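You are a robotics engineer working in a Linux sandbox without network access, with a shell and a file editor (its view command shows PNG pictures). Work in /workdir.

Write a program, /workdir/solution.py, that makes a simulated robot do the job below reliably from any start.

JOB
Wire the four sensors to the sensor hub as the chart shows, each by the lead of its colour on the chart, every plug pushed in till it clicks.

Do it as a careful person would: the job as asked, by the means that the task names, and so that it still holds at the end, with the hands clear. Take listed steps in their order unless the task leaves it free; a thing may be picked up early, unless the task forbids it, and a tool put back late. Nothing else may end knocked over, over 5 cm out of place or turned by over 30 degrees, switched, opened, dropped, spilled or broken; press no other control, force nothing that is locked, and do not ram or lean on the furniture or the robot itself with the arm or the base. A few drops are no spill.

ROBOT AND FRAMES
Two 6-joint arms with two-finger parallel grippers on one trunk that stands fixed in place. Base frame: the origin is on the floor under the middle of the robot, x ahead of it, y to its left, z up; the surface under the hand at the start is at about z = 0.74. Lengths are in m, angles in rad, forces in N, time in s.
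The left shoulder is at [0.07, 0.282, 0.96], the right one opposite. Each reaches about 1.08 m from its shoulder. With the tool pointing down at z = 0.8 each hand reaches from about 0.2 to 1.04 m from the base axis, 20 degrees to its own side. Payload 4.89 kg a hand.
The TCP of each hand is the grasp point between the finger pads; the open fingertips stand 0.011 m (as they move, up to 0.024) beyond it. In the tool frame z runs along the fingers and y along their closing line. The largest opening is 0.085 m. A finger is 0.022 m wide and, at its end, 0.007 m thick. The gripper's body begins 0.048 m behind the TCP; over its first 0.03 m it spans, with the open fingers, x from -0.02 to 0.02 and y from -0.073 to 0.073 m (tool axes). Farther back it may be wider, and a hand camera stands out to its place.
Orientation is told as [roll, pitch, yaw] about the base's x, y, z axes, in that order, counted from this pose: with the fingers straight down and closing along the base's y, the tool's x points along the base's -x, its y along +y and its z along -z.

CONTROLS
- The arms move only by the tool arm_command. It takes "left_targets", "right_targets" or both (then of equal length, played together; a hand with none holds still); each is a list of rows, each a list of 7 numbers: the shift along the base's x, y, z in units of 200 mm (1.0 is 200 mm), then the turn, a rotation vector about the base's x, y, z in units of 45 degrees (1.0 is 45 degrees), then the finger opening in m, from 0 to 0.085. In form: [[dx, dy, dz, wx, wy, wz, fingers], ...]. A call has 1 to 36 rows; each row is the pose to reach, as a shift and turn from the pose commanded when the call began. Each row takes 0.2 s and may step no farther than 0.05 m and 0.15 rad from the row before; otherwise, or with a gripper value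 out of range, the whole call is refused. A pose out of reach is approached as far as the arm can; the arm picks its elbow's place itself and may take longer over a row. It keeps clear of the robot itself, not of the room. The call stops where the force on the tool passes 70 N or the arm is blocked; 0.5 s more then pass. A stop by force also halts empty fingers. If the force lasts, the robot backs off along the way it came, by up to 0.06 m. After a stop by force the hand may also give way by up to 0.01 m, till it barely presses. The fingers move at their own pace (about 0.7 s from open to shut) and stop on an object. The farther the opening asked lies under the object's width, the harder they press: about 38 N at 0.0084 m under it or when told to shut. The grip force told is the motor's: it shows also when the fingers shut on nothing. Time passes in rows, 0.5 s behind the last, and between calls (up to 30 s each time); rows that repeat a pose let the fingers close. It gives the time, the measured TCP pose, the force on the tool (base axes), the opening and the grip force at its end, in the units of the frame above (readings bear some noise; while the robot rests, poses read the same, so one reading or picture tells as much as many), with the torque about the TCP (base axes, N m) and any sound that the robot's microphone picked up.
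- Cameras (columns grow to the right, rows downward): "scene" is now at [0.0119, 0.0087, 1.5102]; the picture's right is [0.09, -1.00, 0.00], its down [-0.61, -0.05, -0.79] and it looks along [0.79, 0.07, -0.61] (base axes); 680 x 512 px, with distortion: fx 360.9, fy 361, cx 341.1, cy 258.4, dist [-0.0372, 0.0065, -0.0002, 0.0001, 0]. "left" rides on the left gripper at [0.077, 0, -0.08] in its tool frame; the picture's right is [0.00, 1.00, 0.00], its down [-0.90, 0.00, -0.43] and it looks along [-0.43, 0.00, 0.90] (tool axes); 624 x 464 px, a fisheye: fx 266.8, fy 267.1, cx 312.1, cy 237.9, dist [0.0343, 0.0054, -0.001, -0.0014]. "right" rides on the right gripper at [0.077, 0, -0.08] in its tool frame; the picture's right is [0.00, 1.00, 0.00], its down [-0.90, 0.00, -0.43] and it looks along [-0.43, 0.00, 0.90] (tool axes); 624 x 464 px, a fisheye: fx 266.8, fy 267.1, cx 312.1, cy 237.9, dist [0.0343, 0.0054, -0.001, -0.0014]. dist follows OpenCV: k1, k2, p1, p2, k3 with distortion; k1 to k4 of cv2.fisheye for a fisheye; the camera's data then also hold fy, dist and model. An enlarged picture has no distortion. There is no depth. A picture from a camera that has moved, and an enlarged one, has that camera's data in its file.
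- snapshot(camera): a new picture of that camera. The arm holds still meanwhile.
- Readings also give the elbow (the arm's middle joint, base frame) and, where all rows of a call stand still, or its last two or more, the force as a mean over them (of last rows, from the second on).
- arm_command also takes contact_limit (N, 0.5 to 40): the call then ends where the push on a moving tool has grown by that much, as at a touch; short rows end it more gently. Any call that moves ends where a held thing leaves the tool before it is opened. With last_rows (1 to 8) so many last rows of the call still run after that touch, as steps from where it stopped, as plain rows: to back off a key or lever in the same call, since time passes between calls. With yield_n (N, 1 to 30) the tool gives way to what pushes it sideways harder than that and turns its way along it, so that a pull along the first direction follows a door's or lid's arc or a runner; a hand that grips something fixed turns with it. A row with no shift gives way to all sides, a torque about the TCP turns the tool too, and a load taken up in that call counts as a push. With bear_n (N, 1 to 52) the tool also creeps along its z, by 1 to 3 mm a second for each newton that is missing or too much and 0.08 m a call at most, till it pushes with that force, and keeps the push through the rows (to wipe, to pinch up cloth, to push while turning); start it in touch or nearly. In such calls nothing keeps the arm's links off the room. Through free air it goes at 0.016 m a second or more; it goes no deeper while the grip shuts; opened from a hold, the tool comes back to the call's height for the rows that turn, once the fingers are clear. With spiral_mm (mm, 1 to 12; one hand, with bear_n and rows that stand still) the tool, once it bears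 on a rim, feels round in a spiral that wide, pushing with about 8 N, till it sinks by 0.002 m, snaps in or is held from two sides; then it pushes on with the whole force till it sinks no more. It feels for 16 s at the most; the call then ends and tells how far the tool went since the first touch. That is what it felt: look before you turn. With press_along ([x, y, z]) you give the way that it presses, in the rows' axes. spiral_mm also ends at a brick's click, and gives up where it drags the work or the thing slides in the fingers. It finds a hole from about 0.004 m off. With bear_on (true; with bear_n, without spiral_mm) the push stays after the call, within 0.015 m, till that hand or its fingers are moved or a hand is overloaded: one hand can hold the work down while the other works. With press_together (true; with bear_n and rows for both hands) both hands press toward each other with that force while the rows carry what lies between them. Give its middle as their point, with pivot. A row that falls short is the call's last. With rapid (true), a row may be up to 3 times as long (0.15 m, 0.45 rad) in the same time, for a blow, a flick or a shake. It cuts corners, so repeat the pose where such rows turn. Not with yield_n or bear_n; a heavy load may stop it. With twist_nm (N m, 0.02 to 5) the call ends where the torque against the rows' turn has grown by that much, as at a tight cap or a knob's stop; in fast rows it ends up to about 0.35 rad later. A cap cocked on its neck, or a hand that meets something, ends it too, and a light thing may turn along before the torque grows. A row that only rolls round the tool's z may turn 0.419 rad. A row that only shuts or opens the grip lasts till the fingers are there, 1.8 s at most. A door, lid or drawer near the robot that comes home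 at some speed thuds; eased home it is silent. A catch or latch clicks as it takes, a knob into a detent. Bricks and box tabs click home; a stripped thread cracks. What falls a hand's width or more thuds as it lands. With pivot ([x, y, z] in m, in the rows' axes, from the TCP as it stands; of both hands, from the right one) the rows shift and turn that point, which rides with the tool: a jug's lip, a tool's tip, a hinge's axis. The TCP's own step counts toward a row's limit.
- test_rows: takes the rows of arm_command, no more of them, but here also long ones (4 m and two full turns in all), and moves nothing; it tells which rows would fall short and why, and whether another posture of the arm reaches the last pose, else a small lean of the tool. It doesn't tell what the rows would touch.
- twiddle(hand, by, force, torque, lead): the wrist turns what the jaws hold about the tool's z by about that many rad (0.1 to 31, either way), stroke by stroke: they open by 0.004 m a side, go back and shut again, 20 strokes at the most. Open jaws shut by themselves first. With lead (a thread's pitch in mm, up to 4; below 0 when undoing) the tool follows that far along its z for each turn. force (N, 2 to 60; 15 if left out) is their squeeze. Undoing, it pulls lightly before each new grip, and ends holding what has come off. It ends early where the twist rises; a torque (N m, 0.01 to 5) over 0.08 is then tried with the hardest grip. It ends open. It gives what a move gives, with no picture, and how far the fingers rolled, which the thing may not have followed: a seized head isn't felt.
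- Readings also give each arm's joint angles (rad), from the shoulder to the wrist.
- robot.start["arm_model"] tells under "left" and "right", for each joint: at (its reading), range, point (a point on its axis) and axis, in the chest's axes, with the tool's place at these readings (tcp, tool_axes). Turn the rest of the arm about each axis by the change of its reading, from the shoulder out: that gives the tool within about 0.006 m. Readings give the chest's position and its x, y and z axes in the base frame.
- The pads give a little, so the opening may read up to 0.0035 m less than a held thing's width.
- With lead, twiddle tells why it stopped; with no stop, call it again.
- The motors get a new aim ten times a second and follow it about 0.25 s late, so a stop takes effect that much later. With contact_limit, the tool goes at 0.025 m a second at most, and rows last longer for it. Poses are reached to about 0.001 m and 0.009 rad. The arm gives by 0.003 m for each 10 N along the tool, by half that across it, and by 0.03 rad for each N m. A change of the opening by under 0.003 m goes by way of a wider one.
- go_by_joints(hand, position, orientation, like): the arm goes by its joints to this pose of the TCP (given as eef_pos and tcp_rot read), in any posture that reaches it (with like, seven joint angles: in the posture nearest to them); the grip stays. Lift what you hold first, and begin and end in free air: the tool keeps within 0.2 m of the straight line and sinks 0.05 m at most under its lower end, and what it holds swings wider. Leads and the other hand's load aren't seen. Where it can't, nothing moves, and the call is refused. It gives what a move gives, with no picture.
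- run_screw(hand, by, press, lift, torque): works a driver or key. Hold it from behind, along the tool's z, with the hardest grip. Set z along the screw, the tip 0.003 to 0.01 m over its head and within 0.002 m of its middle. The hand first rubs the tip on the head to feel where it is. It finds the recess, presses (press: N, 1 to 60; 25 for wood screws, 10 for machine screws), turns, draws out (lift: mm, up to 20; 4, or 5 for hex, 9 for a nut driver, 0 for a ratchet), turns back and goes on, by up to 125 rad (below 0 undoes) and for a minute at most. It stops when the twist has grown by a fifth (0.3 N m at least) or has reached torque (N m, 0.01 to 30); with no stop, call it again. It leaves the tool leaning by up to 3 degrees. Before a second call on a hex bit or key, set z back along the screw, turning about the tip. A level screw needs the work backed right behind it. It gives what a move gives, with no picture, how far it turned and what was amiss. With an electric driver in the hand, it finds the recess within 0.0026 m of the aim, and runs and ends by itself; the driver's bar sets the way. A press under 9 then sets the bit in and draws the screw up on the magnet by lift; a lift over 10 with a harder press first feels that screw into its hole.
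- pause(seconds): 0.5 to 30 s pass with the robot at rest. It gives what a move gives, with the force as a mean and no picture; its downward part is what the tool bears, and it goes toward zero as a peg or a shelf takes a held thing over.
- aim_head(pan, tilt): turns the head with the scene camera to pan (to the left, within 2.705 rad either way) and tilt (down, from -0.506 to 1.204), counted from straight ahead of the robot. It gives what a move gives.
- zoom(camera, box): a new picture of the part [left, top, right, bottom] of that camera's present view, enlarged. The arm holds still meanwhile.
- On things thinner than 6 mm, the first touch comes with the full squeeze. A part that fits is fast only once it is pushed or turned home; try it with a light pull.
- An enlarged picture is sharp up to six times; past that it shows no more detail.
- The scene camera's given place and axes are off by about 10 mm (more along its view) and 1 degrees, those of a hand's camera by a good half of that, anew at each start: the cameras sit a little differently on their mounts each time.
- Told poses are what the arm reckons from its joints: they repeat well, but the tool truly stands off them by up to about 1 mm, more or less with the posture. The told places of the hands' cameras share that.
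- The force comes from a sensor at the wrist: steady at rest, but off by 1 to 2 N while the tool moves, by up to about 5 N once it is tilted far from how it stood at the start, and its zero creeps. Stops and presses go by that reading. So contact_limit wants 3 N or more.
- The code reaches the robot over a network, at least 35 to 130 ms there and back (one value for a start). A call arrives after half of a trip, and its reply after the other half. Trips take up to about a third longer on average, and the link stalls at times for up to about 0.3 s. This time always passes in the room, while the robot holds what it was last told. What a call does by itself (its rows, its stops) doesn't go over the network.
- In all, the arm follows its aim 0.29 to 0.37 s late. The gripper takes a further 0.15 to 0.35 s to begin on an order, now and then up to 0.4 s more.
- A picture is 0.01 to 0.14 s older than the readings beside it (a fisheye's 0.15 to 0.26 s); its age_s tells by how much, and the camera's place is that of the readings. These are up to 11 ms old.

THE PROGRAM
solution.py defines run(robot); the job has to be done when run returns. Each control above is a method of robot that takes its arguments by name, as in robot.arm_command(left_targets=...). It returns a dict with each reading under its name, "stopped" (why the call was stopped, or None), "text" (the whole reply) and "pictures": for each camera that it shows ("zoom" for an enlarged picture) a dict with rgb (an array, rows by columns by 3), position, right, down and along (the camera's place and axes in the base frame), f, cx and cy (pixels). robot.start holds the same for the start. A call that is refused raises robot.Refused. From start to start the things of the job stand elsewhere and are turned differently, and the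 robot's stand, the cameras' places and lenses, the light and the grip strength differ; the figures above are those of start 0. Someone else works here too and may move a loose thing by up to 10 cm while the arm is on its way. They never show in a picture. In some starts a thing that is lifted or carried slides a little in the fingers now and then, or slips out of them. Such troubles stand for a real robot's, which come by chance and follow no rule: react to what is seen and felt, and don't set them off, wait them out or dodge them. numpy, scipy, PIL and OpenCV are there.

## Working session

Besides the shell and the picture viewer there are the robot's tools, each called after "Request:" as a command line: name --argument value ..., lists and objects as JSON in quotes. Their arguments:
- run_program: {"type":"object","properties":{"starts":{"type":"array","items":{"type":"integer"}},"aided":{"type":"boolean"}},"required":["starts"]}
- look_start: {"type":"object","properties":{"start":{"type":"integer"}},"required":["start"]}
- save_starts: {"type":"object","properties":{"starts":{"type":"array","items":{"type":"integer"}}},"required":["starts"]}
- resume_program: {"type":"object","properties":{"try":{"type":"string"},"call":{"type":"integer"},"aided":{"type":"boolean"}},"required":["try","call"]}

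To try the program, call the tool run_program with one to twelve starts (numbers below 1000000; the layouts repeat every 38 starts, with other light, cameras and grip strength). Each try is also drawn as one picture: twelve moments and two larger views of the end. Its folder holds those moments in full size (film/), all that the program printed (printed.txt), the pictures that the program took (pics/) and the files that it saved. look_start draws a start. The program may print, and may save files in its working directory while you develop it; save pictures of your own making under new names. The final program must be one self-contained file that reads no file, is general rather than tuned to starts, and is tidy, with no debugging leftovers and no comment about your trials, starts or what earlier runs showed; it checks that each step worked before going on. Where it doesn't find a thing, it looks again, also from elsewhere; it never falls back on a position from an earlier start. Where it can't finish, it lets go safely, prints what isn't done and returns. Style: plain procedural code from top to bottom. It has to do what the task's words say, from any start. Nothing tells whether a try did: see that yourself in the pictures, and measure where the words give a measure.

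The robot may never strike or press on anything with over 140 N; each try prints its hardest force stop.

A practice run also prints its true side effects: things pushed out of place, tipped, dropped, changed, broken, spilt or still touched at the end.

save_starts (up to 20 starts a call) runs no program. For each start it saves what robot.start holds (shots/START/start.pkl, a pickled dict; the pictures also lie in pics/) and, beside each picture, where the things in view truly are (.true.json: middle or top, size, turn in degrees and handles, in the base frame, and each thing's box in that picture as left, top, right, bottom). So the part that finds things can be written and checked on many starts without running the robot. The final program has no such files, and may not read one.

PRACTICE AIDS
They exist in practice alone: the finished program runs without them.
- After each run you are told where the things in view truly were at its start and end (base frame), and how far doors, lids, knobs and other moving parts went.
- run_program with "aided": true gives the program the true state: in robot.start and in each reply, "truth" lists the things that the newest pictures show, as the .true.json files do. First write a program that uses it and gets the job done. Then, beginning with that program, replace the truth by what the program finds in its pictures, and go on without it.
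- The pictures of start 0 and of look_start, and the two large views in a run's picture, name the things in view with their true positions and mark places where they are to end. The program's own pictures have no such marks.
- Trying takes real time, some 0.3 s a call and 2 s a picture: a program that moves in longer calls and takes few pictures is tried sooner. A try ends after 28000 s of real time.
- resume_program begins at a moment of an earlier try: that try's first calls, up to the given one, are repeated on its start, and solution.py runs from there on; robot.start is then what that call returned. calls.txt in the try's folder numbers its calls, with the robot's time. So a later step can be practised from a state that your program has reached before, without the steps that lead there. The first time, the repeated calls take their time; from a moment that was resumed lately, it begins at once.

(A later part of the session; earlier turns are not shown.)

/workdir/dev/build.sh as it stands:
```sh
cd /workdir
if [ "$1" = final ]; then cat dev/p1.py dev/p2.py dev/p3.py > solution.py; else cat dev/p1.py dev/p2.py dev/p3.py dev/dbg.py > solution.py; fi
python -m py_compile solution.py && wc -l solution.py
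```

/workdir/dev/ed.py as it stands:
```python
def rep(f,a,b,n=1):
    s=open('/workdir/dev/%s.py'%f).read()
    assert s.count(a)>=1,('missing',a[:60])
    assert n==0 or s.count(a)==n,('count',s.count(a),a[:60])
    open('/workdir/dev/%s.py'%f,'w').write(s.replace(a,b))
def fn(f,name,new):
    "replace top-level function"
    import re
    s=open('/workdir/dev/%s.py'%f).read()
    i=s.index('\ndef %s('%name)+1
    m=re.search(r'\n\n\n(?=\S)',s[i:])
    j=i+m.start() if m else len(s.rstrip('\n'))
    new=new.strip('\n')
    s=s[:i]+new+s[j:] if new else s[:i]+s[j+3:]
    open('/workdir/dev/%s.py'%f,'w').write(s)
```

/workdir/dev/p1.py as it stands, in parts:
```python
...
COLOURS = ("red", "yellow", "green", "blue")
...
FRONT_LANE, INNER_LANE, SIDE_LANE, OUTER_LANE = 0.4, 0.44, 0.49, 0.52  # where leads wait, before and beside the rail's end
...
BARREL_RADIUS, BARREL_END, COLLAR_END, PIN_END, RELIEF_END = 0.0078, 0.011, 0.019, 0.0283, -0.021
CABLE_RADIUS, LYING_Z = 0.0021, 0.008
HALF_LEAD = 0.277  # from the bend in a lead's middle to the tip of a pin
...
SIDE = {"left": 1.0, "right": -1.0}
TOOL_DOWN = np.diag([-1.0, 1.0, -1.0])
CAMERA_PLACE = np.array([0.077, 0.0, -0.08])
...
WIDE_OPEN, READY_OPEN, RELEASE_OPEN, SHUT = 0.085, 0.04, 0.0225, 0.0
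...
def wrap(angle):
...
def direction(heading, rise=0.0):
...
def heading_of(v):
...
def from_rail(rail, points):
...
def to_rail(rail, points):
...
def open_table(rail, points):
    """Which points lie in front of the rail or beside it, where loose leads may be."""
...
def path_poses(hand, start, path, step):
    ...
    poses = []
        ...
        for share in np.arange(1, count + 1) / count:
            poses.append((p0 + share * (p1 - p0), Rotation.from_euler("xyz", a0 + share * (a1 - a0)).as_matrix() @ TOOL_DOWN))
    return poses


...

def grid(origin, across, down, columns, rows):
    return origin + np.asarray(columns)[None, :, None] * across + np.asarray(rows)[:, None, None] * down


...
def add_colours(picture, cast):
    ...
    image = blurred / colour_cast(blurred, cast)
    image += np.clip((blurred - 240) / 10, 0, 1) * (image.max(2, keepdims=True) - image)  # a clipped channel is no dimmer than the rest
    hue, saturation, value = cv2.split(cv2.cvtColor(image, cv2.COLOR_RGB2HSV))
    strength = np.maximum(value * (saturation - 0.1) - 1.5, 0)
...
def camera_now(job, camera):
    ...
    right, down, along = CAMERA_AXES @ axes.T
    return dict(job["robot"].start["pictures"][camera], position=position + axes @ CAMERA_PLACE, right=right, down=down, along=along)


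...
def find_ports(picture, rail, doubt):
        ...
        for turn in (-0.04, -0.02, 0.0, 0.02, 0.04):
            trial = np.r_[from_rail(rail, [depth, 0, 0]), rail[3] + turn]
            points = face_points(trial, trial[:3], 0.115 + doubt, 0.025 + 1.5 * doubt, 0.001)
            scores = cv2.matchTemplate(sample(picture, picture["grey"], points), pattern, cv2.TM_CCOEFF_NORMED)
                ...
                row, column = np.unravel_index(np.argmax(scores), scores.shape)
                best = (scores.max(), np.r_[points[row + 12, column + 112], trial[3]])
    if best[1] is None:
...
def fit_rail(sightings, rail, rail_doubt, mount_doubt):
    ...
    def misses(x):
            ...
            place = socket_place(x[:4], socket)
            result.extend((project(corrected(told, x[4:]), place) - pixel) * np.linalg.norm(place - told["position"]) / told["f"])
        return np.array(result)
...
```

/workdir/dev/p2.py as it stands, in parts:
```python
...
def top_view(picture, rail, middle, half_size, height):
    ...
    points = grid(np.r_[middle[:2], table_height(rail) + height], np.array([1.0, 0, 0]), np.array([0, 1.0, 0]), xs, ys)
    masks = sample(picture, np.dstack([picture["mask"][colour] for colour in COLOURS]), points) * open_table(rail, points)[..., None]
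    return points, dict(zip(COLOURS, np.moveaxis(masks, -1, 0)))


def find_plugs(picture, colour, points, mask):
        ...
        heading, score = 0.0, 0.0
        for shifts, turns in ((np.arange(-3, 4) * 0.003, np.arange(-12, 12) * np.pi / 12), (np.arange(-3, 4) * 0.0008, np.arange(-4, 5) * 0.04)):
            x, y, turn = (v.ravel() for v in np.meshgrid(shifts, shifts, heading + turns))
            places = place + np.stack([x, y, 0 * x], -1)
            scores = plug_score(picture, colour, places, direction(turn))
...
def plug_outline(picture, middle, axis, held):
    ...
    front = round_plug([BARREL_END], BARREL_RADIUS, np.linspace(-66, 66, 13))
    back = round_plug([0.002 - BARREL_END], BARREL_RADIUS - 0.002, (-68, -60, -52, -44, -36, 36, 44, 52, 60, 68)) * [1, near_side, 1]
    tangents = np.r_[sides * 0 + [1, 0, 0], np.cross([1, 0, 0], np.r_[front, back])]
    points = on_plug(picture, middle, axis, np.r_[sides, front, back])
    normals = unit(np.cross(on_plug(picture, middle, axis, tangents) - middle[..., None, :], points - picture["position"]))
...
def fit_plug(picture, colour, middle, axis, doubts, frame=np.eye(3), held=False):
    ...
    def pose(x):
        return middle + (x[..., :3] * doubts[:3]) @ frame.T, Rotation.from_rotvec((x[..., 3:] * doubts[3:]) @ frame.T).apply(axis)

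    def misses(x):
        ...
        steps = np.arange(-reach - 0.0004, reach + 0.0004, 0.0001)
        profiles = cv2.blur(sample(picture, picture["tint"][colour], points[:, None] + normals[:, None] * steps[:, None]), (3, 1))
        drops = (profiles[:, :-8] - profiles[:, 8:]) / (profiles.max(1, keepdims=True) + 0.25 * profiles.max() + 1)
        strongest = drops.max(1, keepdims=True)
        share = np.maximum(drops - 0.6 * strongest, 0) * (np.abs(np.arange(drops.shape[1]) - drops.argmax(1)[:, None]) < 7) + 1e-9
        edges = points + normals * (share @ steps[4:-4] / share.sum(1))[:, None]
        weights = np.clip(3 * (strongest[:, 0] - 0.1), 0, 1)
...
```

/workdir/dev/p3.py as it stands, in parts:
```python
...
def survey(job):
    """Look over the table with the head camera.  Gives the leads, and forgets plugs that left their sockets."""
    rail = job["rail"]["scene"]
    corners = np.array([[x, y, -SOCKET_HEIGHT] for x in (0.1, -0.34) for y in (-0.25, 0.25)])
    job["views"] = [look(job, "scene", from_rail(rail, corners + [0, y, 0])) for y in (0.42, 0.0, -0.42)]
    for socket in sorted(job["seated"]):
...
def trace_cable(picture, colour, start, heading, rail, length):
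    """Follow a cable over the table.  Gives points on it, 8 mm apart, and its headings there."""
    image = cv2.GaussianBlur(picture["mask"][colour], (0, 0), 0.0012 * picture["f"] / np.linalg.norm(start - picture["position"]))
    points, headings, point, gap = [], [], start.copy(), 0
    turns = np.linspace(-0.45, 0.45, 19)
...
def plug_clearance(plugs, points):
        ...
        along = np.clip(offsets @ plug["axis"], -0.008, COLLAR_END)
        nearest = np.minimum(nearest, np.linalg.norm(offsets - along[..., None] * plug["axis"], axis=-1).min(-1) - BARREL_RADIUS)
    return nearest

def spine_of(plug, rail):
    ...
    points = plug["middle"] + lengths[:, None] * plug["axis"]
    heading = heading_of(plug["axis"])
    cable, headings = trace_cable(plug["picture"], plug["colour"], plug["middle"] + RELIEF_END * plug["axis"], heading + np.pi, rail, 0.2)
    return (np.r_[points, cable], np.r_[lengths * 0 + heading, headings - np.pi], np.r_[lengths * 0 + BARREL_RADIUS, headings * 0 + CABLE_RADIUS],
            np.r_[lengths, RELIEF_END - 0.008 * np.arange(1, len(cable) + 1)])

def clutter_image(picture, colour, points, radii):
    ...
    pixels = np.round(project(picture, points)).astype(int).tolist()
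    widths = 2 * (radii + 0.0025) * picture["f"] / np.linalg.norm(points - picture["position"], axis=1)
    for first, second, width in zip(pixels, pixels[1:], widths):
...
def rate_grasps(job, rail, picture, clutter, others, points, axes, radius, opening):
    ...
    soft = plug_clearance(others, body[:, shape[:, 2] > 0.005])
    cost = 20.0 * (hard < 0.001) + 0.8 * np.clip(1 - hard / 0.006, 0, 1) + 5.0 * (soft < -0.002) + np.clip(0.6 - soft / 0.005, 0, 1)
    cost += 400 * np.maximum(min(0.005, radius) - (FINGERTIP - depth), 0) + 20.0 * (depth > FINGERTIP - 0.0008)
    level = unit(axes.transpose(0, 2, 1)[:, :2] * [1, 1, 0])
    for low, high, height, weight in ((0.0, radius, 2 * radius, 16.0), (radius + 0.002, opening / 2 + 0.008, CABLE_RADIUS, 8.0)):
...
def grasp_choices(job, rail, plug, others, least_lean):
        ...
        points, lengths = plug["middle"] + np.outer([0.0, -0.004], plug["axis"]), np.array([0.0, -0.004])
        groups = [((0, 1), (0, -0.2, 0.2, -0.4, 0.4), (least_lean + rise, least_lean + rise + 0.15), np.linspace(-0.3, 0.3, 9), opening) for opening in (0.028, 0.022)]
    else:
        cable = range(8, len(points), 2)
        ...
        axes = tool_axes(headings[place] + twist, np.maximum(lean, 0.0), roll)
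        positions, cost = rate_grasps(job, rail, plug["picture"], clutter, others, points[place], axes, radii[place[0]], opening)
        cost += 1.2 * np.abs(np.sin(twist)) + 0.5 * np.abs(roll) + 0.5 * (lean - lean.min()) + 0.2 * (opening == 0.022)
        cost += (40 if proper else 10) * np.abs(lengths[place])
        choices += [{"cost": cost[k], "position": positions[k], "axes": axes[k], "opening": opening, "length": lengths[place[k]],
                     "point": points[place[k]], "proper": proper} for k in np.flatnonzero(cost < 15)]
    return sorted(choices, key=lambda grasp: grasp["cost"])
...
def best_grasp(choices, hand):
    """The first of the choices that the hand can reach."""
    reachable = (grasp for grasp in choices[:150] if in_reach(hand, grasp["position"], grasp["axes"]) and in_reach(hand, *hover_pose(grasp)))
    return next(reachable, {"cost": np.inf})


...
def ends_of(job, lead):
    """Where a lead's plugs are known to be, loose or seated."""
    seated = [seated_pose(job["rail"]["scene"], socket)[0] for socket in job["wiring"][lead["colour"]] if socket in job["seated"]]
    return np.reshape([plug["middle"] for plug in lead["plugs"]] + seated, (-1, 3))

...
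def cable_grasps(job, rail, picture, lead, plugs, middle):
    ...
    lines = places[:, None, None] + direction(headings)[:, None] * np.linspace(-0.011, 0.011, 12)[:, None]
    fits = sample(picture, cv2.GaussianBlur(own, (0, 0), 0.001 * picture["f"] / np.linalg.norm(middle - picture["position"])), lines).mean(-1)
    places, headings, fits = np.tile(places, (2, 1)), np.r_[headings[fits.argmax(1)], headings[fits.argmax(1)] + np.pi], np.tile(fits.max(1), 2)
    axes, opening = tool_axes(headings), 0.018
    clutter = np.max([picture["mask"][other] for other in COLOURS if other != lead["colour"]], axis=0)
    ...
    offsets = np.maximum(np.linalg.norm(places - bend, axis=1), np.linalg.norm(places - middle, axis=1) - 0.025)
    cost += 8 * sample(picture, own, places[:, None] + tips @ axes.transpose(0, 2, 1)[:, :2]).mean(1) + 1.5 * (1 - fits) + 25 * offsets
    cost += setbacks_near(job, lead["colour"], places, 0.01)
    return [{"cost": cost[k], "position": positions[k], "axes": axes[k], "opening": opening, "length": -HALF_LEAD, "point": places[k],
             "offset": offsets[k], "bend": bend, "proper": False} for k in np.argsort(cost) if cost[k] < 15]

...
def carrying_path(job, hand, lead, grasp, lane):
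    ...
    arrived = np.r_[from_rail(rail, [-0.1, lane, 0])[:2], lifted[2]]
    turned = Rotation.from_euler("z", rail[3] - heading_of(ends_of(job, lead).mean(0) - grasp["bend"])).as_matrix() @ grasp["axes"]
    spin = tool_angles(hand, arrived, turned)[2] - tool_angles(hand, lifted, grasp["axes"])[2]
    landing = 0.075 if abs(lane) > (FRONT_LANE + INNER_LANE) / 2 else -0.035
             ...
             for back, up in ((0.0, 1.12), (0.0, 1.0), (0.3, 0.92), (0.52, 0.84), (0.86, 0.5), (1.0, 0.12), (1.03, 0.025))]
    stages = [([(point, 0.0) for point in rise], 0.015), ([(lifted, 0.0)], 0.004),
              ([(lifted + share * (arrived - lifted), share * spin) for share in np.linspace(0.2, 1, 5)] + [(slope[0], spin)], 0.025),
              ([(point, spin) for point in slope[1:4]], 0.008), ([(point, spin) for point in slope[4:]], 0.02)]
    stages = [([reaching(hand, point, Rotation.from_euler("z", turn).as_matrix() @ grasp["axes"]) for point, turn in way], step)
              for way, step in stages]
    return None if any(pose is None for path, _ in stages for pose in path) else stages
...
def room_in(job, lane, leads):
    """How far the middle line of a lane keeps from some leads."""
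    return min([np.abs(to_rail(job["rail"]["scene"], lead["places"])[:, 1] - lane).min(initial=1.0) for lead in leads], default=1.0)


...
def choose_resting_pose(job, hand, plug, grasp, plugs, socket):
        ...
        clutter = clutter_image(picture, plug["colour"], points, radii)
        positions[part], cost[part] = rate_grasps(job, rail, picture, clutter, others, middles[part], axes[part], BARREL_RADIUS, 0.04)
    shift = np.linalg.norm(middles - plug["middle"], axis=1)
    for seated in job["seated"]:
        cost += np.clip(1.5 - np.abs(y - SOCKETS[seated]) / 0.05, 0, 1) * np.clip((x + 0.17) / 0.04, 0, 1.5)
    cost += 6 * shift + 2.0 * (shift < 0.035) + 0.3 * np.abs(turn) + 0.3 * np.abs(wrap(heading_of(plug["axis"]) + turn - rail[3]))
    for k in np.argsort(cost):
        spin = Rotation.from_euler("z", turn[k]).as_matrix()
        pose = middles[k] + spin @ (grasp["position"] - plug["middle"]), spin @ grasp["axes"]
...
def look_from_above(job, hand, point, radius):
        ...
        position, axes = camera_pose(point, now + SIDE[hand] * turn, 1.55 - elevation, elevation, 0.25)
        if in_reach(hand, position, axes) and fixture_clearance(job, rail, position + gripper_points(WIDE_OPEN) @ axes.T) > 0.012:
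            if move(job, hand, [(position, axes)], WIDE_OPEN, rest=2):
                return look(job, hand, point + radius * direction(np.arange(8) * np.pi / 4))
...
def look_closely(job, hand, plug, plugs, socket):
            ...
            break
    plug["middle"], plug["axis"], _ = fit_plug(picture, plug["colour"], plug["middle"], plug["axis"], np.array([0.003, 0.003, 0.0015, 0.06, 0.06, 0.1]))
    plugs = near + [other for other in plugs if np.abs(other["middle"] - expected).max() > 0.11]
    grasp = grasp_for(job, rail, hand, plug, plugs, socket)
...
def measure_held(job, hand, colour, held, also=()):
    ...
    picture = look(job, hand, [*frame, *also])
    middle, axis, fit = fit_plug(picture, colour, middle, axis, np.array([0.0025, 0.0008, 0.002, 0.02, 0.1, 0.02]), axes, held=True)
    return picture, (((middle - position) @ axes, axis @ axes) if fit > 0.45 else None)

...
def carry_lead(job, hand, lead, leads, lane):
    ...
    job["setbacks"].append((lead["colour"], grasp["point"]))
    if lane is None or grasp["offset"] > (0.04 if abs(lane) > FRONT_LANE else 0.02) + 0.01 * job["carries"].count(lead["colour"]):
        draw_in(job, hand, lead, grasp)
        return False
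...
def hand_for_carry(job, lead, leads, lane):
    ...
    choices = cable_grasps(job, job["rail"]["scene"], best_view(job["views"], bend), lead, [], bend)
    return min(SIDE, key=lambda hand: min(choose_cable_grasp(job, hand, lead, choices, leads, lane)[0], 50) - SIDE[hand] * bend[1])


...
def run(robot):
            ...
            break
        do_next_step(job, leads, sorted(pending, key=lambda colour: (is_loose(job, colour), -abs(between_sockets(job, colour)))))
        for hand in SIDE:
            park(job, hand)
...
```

```bash
cd /workdir && cp dev/p1.py old/p1_035.py && cp dev/p2.py old/p2_035.py && cp dev/p3.py old/p3_035.py && python - <<'E'
import sys; sys.path.insert(0,'dev')
from ed import *
rep('p1','''            poses.append((p0 + share * (p1 - p0), Rotation.from_euler("xyz", a0 + share * (a1 - a0)).as_matrix() @ TOOL_DOWN))
''','''            turn = Rotation.from_euler("xyz", a0 + share * (a1 - a0)).as_matrix()
            poses.append((p0 + share * (p1 - p0), turn @ TOOL_DOWN))
''')
rep('p1','''    image += np.clip((blurred - 240) / 10, 0, 1) * (image.max(2, keepdims=True) - image)  # a clipped channel is no dimmer than the rest
''','''    clipped = np.clip((blurred - 240) / 10, 0, 1)  # such a channel is taken to be no dimmer than the rest
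    image += clipped * (image.max(2, keepdims=True) - image)
''')
rep('p1','''    return dict(job["robot"].start["pictures"][camera], position=position + axes @ CAMERA_PLACE, right=right, down=down, along=along)
''','''    lens = job["robot"].start["pictures"][camera]
    return dict(lens, position=position + axes @ CAMERA_PLACE, right=right, down=down, along=along)
''')
rep('p1','''            trial = np.r_[from_rail(rail, [depth, 0, 0]), rail[3] + turn]
            points = face_points(trial, trial[:3], 0.115 + doubt, 0.025 + 1.5 * doubt, 0.001)''','''            guess = np.r_[from_rail(rail, [depth, 0, 0]), rail[3] + turn]
            points = face_points(guess, guess[:3], 0.115 + doubt, 0.025 + 1.5 * doubt, 0.001)''')
rep('p1','column + 112], trial[3]])','column + 112], guess[3]])')
rep('p2','trials','guesses',0)
rep('p2','''    masks = sample(picture, np.dstack([picture["mask"][colour] for colour in COLOURS]), points) * open_table(rail, points)[..., None]
''','''    masks = sample(picture, np.dstack([picture["mask"][colour] for colour in COLOURS]), points)
    masks = masks * open_table(rail, points)[..., None]
''')
rep('p2','''        for shifts, turns in ((np.arange(-3, 4) * 0.003, np.arange(-12, 12) * np.pi / 12), (np.arange(-3, 4) * 0.0008, np.arange(-4, 5) * 0.04)):
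''','''        for shifts, turns in ((np.arange(-3, 4) * 0.003, np.arange(-12, 12) * np.pi / 12),
                              (np.arange(-3, 4) * 0.0008, np.arange(-4, 5) * 0.04)):
''')
rep('p2','''    back = round_plug([0.002 - BARREL_END], BARREL_RADIUS - 0.002, (-68, -60, -52, -44, -36, 36, 44, 52, 60, 68)) * [1, near_side, 1]
''','''    back = round_plug([0.002 - BARREL_END], BARREL_RADIUS - 0.002, (-68, -60, -52, -44, -36, 36, 44, 52, 60, 68))
    back[:, 1] *= near_side
''')
rep('p2','''        return middle + (x[..., :3] * doubts[:3]) @ frame.T, Rotation.from_rotvec((x[..., 3:] * doubts[3:]) @ frame.T).apply(axis)
''','''        shift, turn = (x[..., :3] * doubts[:3]) @ frame.T, (x[..., 3:] * doubts[3:]) @ frame.T
        return middle + shift, Rotation.from_rotvec(turn).apply(axis)
''')
rep('p2','''        profiles = cv2.blur(sample(picture, picture["tint"][colour], points[:, None] + normals[:, None] * steps[:, None]), (3, 1))
''','''        across = points[:, None] + normals[:, None] * steps[:, None]
        profiles = cv2.blur(sample(picture, picture["tint"][colour], across), (3, 1))
''')
rep('p2','''        share = np.maximum(drops - 0.6 * strongest, 0) * (np.abs(np.arange(drops.shape[1]) - drops.argmax(1)[:, None]) < 7) + 1e-9
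''','''        near = np.abs(np.arange(drops.shape[1]) - drops.argmax(1)[:, None]) < 7
        share = np.maximum(drops - 0.6 * strongest, 0) * near + 1e-9
''')
rep('p3','''    image = cv2.GaussianBlur(picture["mask"][colour], (0, 0), 0.0012 * picture["f"] / np.linalg.norm(start - picture["position"]))
''','''    image = cv2.GaussianBlur(picture["mask"][colour], (0, 0), 0.0012 * pixels_per_metre(picture, start))
''')
rep('p1','''def grid(origin,''','''def pixels_per_metre(picture, points):
    return picture["f"] / np.linalg.norm(points - picture["position"], axis=-1)


def grid(origin,''')
rep('p1','''(project(corrected(told, x[4:]), place) - pixel) * np.linalg.norm(place - told["position"]) / told["f"])''','''(project(corrected(told, x[4:]), place) - pixel) / pixels_per_metre(told, place))''')
rep('p3','''2 * (radii + 0.0025) * picture["f"] / np.linalg.norm(points - picture["position"], axis=1)''','''2 * (radii + 0.0025) * pixels_per_metre(picture, points)''')
rep('p3','''0.001 * picture["f"] / np.linalg.norm(middle - picture["position"])''','''0.001 * pixels_per_metre(picture, middle)''')
rep('p3','''        nearest = np.minimum(nearest, np.linalg.norm(offsets - along[..., None] * plug["axis"], axis=-1).min(-1) - BARREL_RADIUS)
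''','''        distances = np.linalg.norm(offsets - along[..., None] * plug["axis"], axis=-1)
        nearest = np.minimum(nearest, distances.min(-1) - BARREL_RADIUS)
''')
rep('p3','''    heading = heading_of(plug["axis"])
    cable, headings = trace_cable(plug["picture"], plug["colour"], plug["middle"] + RELIEF_END * plug["axis"], heading + np.pi, rail, 0.2)
    return (np.r_[points, cable], np.r_[lengths * 0 + heading, headings - np.pi], np.r_[lengths * 0 + BARREL_RADIUS, headings * 0 + CABLE_RADIUS],
            np.r_[''','''    heading, tail = heading_of(plug["axis"]), plug["middle"] + RELIEF_END * plug["axis"]
    cable, headings = trace_cable(plug["picture"], plug["colour"], tail, heading + np.pi, rail, 0.2)
    return (np.r_[points, cable], np.r_[np.full(len(points), heading), headings - np.pi],
            np.repeat([BARREL_RADIUS, CABLE_RADIUS], [len(points), len(cable)]),
            np.r_[''')
rep('p3','''    cost = 20.0 * (hard < 0.001) + 0.8 * np.clip(1 - hard / 0.006, 0, 1) + 5.0 * (soft < -0.002) + np.clip(0.6 - soft / 0.005, 0, 1)
''','''    cost = 20.0 * (hard < 0.001) + 0.8 * np.clip(1 - hard / 0.006, 0, 1)
    cost += 5.0 * (soft < -0.002) + np.clip(0.6 - soft / 0.005, 0, 1)
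''')
rep('p3','''        groups = [((0, 1), (0, -0.2, 0.2, -0.4, 0.4), (least_lean + rise, least_lean + rise + 0.15), np.linspace(-0.3, 0.3, 9), opening) for opening in (0.028, 0.022)]
''','''        leans = (least_lean + rise, least_lean + rise + 0.15)
        groups = [((0, 1), (0, -0.2, 0.2, -0.4, 0.4), leans, np.linspace(-0.3, 0.3, 9), opening) for opening in (0.028, 0.022)]
''')
rep('p3','''        positions, cost = rate_grasps(job, rail, plug["picture"], clutter, others, points[place], axes, radii[place[0]], opening)
''','''        radius = radii[place[0]]
        positions, cost = rate_grasps(job, rail, plug["picture"], clutter, others, points[place], axes, radius, opening)
''')
rep('p3','''        choices += [{"cost": cost[k], "position": positions[k], "axes": axes[k], "opening": opening, "length": lengths[place[k]],
                     "point": points[place[k]], "proper": proper} for k''','''        choices += [{"cost": cost[k], "position": positions[k], "axes": axes[k], "opening": opening, "proper": proper,
                     "length": lengths[place[k]], "point": points[place[k]]} for k''')
rep('p3','''    reachable = (grasp for grasp in choices[:150] if in_reach(hand, grasp["position"], grasp["axes"]) and in_reach(hand, *hover_pose(grasp)))
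''','''    reachable = (grasp for grasp in choices[:150]
                 if in_reach(hand, grasp["position"], grasp["axes"]) and in_reach(hand, *hover_pose(grasp)))
''')
rep('p3','''    seated = [seated_pose(job["rail"]["scene"], socket)[0] for socket in job["wiring"][lead["colour"]] if socket in job["seated"]]
''','''    sockets = [socket for socket in job["wiring"][lead["colour"]] if socket in job["seated"]]
    seated = [seated_pose(job["rail"]["scene"], socket)[0] for socket in sockets]
''')
rep('p3','''    places, headings, fits = np.tile(places, (2, 1)), np.r_[headings[fits.argmax(1)], headings[fits.argmax(1)] + np.pi], np.tile(fits.max(1), 2)
''','''    headings = headings[fits.argmax(1)]
    places, headings, fits = np.tile(places, (2, 1)), np.r_[headings, headings + np.pi], np.tile(fits.max(1), 2)
''')
rep('p3','''    cost += 8 * sample(picture, own, places[:, None] + tips @ axes.transpose(0, 2, 1)[:, :2]).mean(1) + 1.5 * (1 - fits) + 25 * offsets
    cost += setbacks_near(job, lead["colour"], places, 0.01)
    return [{"cost": cost[k], "position": positions[k], "axes": axes[k], "opening": opening, "length": -HALF_LEAD, "point": places[k],
             "offset": offsets[k], "bend": bend, "proper": False} for k in np.argsort(cost) if cost[k] < 15]''','''    cost += 8 * sample(picture, own, places[:, None] + tips @ axes.transpose(0, 2, 1)[:, :2]).mean(1)
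    cost += 1.5 * (1 - fits) + 25 * offsets + setbacks_near(job, lead["colour"], places, 0.01)
    return [{"cost": cost[k], "position": positions[k], "axes": axes[k], "opening": opening, "proper": False, "length": -HALF_LEAD,
             "point": places[k], "offset": offsets[k], "bend": bend} for k in np.argsort(cost) if cost[k] < 15]'''.replace(' "length": -HALF_LEAD,\n             "point"','\n             "length": -HALF_LEAD, "point"').replace('"bend": bend} for k','"bend": bend}\n            for k'))
rep('p3','''    turned = Rotation.from_euler("z", rail[3] - heading_of(ends_of(job, lead).mean(0) - grasp["bend"])).as_matrix() @ grasp["axes"]
''','''    lying = heading_of(ends_of(job, lead).mean(0) - grasp["bend"])
    turned = Rotation.from_euler("z", rail[3] - lying).as_matrix() @ grasp["axes"]
''')
rep('p3','''    stages = [([(point, 0.0) for point in rise], 0.015), ([(lifted, 0.0)], 0.004),
              ([(lifted + share * (arrived - lifted), share * spin) for share in np.linspace(0.2, 1, 5)] + [(slope[0], spin)], 0.025),
''','''    across = [(lifted + share * (arrived - lifted), share * spin) for share in np.linspace(0.2, 1, 5)]
    stages = [([(point, 0.0) for point in rise], 0.015), ([(lifted, 0.0)], 0.004), (across + [(slope[0], spin)], 0.025),
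''')
rep('p3','''    stages = [([reaching(hand, point, Rotation.from_euler("z", turn).as_matrix() @ grasp["axes"]) for point, turn in way], step)
              for way, step in stages]''','''    stages = [([reaching(hand, point, Rotation.from_euler("z", turn).as_matrix() @ grasp["axes"]) for point, turn in way], step)
              for way, step in stages]''')
rep('p3','''    return min([np.abs(to_rail(job["rail"]["scene"], lead["places"])[:, 1] - lane).min(initial=1.0) for lead in leads], default=1.0)
''','''    rail = job["rail"]["scene"]
    return min([np.abs(to_rail(rail, lead["places"])[:, 1] - lane).min(initial=1.0) for lead in leads], default=1.0)
''')
rep('p3','''        positions[part], cost[part] = rate_grasps(job, rail, picture, clutter, others, middles[part], axes[part], BARREL_RADIUS, 0.04)
''','''        positions[part], cost[part] = rate_grasps(job, rail, picture, clutter, others, middles[part], axes[part],
                                                  BARREL_RADIUS, 0.04)
''')
rep('p3','''    cost += 6 * shift + 2.0 * (shift < 0.035) + 0.3 * np.abs(turn) + 0.3 * np.abs(wrap(heading_of(plug["axis"]) + turn - rail[3]))
''','''    cost += 6 * shift + 2.0 * (shift < 0.035)
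    cost += 0.3 * np.abs(turn) + 0.3 * np.abs(wrap(heading_of(plug["axis"]) + turn - rail[3]))
''')
rep('p3','''        if in_reach(hand, position, axes) and fixture_clearance(job, rail, position + gripper_points(WIDE_OPEN) @ axes.T) > 0.012:
''','''        body = position + gripper_points(WIDE_OPEN) @ axes.T
        if in_reach(hand, position, axes) and fixture_clearance(job, rail, body) > 0.012:
''')
rep('p3','''    plug["middle"], plug["axis"], _ = fit_plug(picture, plug["colour"], plug["middle"], plug["axis"], np.array([0.003, 0.003, 0.0015, 0.06, 0.06, 0.1]))
''','''    doubts = np.array([0.003, 0.003, 0.0015, 0.06, 0.06, 0.1])
    plug["middle"], plug["axis"], _ = fit_plug(picture, plug["colour"], plug["middle"], plug["axis"], doubts)
''')
rep('p3','''    middle, axis, fit = fit_plug(picture, colour, middle, axis, np.array([0.0025, 0.0008, 0.002, 0.02, 0.1, 0.02]), axes, held=True)
''','''    doubts = np.array([0.0025, 0.0008, 0.002, 0.02, 0.1, 0.02])
    middle, axis, fit = fit_plug(picture, colour, middle, axis, doubts, axes, held=True)
''')
rep('p3','''    if lane is None or grasp["offset"] > (0.04 if abs(lane) > FRONT_LANE else 0.02) + 0.01 * job["carries"].count(lead["colour"]):
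''','''    leeway = 0.01 * job["carries"].count(lead["colour"])
    if lane is None or grasp["offset"] > (0.04 if abs(lane) > FRONT_LANE else 0.02) + leeway:
''')
rep('p3','''    return min(SIDE, key=lambda hand: min(choose_cable_grasp(job, hand, lead, choices, leads, lane)[0], 50) - SIDE[hand] * bend[1])
''','''    costs = {hand: choose_cable_grasp(job, hand, lead, choices, leads, lane)[0] for hand in SIDE}
    return min(SIDE, key=lambda hand: min(costs[hand], 50) - SIDE[hand] * bend[1])
''')
rep('p3','''        do_next_step(job, leads, sorted(pending, key=lambda colour: (is_loose(job, colour), -abs(between_sockets(job, colour)))))
''','''        pending.sort(key=lambda colour: (is_loose(job, colour), -abs(between_sockets(job, colour))))
        do_next_step(job, leads, pending)
''')
E
sh dev/build.sh final; awk 'length>129{print NR": "$0}' solution.py; python dev/t11.py 2>&1 | tail -8; head -30 dev/t11.py
```

```text
1396 solution.py
487:             if stats[k, cv2.CC_STAT_WIDTH] < 50 or on_plane(picture, middles[k], rail[:3], direction(rail[3]))[2] < rail[2] + 0.05:
Traceback (most recent call last):
  File "/workdir/dev/t11.py", line 21, in <module>
    run_=int(sys.argv[1])
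             ~~~~~~~~^^^
IndexError: list index out of range
# smoke test: replays saved surveys with a stub robot
import sys,pickle,time,os; sys.path.insert(0,'/workdir/dev')
from common import *
os.makedirs('/tmp/smoke',exist_ok=True); os.chdir('/tmp/smoke')
exec(open('/workdir/solution.py').read())
class Stub:
    def __init__(s,start,views): s.start=start; s.now=dict(start); s.views=views; s.k=0
    def arm_command(s,**k):
        for h in SIDE:
            if h+'_targets' in k:
                rows=np.array(k[h+'_targets']); assert len(rows)<=36
                d=np.diff(np.r_[np.zeros((1,7)),rows],axis=0); assert np.linalg.norm(d[:,:3],axis=1).max()*0.2<=0.05
                R=Rotation.from_rotvec(np.r_[np.zeros((1,3)),rows[:,3:6]]*np.pi/4); assert (R[1:]*R[:-1].inv()).magnitude().max()<=0.15
                r=rows[-1]; s.now=dict(s.now); s.now[h+'_eef_pos']=np.array(s.now[h+'_eef_pos'])+0.2*r[:3]
                s.now[h+'_tcp_rot']=(Rotation.from_rotvec(r[3:6]*np.pi/4)*Rotation.from_euler('xyz',s.now[h+'_tcp_rot'])).as_euler('xyz')
                s.now[h+'_opening']=max(r[6],0.004); s.now['stopped']=None; s.now['time_s']+=0.2*len(rows)+0.5
        return s.now
    def zoom(s,camera,box):
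        if camera=='scene': s.k+=1; return {'pictures':{'zoom':dict(s.views[(s.k-1)%3])}}
        p=best_view(s.views,np.array(s.now[camera+'_eef_pos'])*[1,1,0]+[0,0,0.74]); return {'pictures':{'zoom':corrected(p,s.fix)}}
run_=int(sys.argv[1])
for a in sys.argv[2:]:
    k,steps=a.split(':')
    d='/workdir/runs/%03d_start%s/'%(run_,k)
    fs=[f for f in sorted(glob.glob(d+'pics/*zoom.json')) if json.load(open(f))['position'][2]>1.4][2:]
    for n in map(int,steps.split(',')):
        job=pickle.load(open(d+'job%02d.pkl'%n,'rb')); start=pickle.load(open('/workdir/shots/0/start.pkl','rb'))
        rb=Stub(start,[load(f) for f in fs[3*n-3:3*n]]); rb.fix=job['fix']['scene']
        job.update({'robot':rb,'now':start,'sounds':[],'head':load(glob.glob(d+'pics/*_scene.png')[-1]),'given up':set()}); job.setdefault('carries',[])
        job['fix']=dict(job['fix'],left=np.zeros(6),right=np.zeros(6))
```

```bash
cd /workdir && python - <<'E'
import sys; sys.path.insert(0,'dev')
from ed import *
rep('p2','''            if stats[k, cv2.CC_STAT_WIDTH] < 50 or on_plane(picture, middles[k], rail[:3], direction(rail[3]))[2] < rail[2] + 0.05:
''','''            height = on_plane(picture, middles[k], rail[:3], direction(rail[3]))[2] - rail[2]
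            if stats[k, cv2.CC_STAT_WIDTH] < 50 or height < 0.05:
''')
E
sh dev/build.sh final; python dev/t11.py 35 1089:1,3,7,9 1005:2,8 2>&1 | tail -12
```

```text
1397 solution.py
Traceback (most recent call last):
  File "/workdir/dev/t11.py", line 36, in <module>
    LOG('=====',k,n); do_next_step(job,leads,sorted(pending,key=lambda c:(is_loose(job,c),-abs(between_sockets(job,c)))))
    ^^^
NameError: name 'LOG' is not defined
```

```bash
cd /workdir && sh dev/build.sh; python dev/t11.py 35 1089:1,3,7,9 1005:2,8 2>&1 | tail -12; cut -c1-170 /tmp/smoke/log.txt | grep -v '^ *[0-9.]* *under' | head -50; sh dev/build.sh final
```

```text
1513 solution.py
   4.6  carry red to -0.52
   7.9   cable [ -50. -260.  -52.] (array([ -42., -258.,  -52.]), array([ -42., -255.,  -52.]), 'move c0.22 t-277 w18 lean-0 roll0 h15', 'off 3')
   7.9   lane right 0.00 (array([-214., -519.,  -23.]), 'tilt 0.0')
   7.9   lane right inf None
   7.9   lane right 0.00 (array([-214., -519.,  -23.]), 'tilt 0.0')
  13.5  take True short -2.6 tcp [ -41.5 -254.9  -32.3] F [0. 0. 0.] op 4.0
  56.4  carried True right
   4.6 ===== 1005 8
   4.6  choose ('yellow [-72. 214. -46.] h0 r0', 'left', 'feed eye')
   7.9  close ('yellow [-72. 214. -47.] h-0 r-2', 'PROPER c0.00 t0 w28 lean10 roll0 h-0')
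  13.3  take False short -1.8 tcp [-75.1 214.4 -30.6] F [0. 0. 0.] op 4.0
{'pic': 0, 'steps': 7, 'moves': 0, 'carries': 3, 'pushes': 0, 'bad': ['take@13', 'take@13', 'take@13']}
   4.6 SURVEY 1 seated 0 | red [-25. -32. -46.] h115 r0; red [-74. -39. -46.] h118 r0; yellow [-172. -114.  -46.] h65 r0; yellow [-137. -149.  -46.] h65 r0; green [-178. 
   4.6 ===== 1089 1
   4.6  carry green to 0.52
   7.5   cable [-66. 403. -52.] (array([-61., 402., -52.]), array([-58., 399., -52.]), 'move c0.31 t-277 w18 lean-0 roll0 h-25', 'off 4')
   7.5   lane left 0.00 (array([-214.,  521.,  -23.]), 'tilt 0.1')
   7.5   lane left 0.00 (array([-214.,  521.,  -23.]), 'tilt 0.1')
   7.5   lane left 0.00 (array([-214.,  521.,  -23.]), 'tilt 0.1')
  12.9  take True short -2.6 tcp [-57.7 398.9 -33.1] F [0. 0. 0.] op 4.0
  29.6 SURVEY 2 seated 0 | red [-25. -32. -46.] h115 r0; red [-74. -39. -46.] h118 r0; yellow [-172. -114.  -46.] h65 r0; yellow [-137. -149.  -46.] h65 r0; green [-178. 
  29.6   lane left 0.00 (array([-214.,  521.,  -23.]), 'tilt 0.1')
  51.7  carried True left
   4.6 SURVEY 3 seated 0 | red [-25. -32. -46.] h115 r0; red [-73. -39. -46.] h118 r0; yellow [-137. -148.  -46.] h65 r0; yellow [-172. -115.  -46.] h65 r0; green [ 25. 5
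   4.6 ===== 1089 3
   4.6  carry red to -0.52
   8.1   cable [ -45. -286.  -52.] (array([ -37., -284.,  -51.]), array([ -40., -281.,  -51.]), 'move c0.42 t-277 w18 lean-0 roll0 h15', 'off 4')
   8.1   lane right 0.00 (array([-215., -521.,  -22.]), 'tilt 0.0')
   8.1   lane right 0.00 (array([-229., -521.,  -22.]), 'tilt 0.0')
   8.1   lane right 0.00 (array([-215., -521.,  -22.]), 'tilt 0.0')
  13.7  take True short -2.6 tcp [ -40.2 -281.1  -32.1] F [0. 0. 0.] op 4.0
  53.7  carried True right
   4.6 SURVEY 4 seated 0 | red [  30. -551.  -46.] h25 r0; red [  25. -500.  -46.] h23 r0; yellow [-123.  126.  -46.] h-10 r0; yellow [-108.  157.  -46.] h-5 r0; green [ 
   4.6 ===== 1089 7
   4.6  choose ('blue [ -81. -229.  -46.] h-17 r0', 'right', 'chain encoder')
   8.1    fit q0.38 [ 0.1 -0.3 -0.1]
   8.1  close ('blue [ -81. -229.  -46.] h-18 r-2', 'PROPER c0.00 t0 w28 lean10 roll0 h-18')
  13.5  take False short -1.8 tcp [ -83.3 -228.6  -29.7] F [0. 0. 0.] op 4.0
   4.6 SURVEY 5 seated 2 | red [  25. -500.  -46.] h23 r0; red [  30. -551.  -46.] h25 r0; yellow [-123.  126.  -46.] h-10 r0; yellow [-108.  157.  -46.] h-5 r0; green [ 
   4.6 ===== 1089 9
   4.6  choose ('yellow [-123.  126.  -46.] h-10 r0', 'left', 'hub 3')
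   7.9    fit q0.40 [-0.3  0.6 -0.2]
   7.9  close ('yellow [-123.  127.  -47.] h-11 r-2', 'PROPER c0.38 t0 w22 lean10 roll4 h-11')
  13.3  take False short -1.8 tcp [-125.9  125.9  -29.5] F [0. 0. 0.] op 4.0
   4.6 SURVEY 6 seated 0 | red [-99. -11. -46.] h113 r0; red [-50.  -7. -46.] h113 r0; yellow [-178. -152.  -46.] h95 r0; yellow [-131. -164.  -46.] h95 r0; green [ 27. 5
   4.6 ===== 1005 2
   4.6  carry red to -0.52
   7.9   cable [ -50. -260.  -52.] (array([ -42., -258.,  -52.]), array([ -42., -255.,  -52.]), 'move c0.22 t-277 w18 lean-0 roll0 h15', 'off 3')
   7.9   lane right 0.00 (array([-214., -519.,  -23.]), 'tilt 0.0')
   7.9   lane right inf None
   7.9   lane right 0.00 (array([-214., -519.,  -23.]), 'tilt 0.0')
  13.5  take True short -2.6 tcp [ -41.5 -254.9  -32.3] F [0. 0. 0.] op 4.0
  56.4  carried True right
   4.6 SURVEY 7 seated 2 | red [  30. -553.  -46.] h15 r0; red [  32. -494.  -46.] h10 r0; yellow [-84. 151. -46.] h8 r0; yellow [-72. 214. -46.] h0 r0; green [ 27. 544. 
   4.6 ===== 1005 8
   4.6  choose ('yellow [-72. 214. -46.] h0 r0', 'left', 'feed eye')
   7.9    fit q0.32 [-0.4  0.3 -0.3]
   7.9  close ('yellow [-72. 214. -47.] h-0 r-2', 'PROPER c0.00 t0 w28 lean10 roll0 h-0')
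  13.3  take False short -1.8 tcp [-75.1 214.4 -30.6] F [0. 0. 0.] op 4.0
1397 solution.py
```

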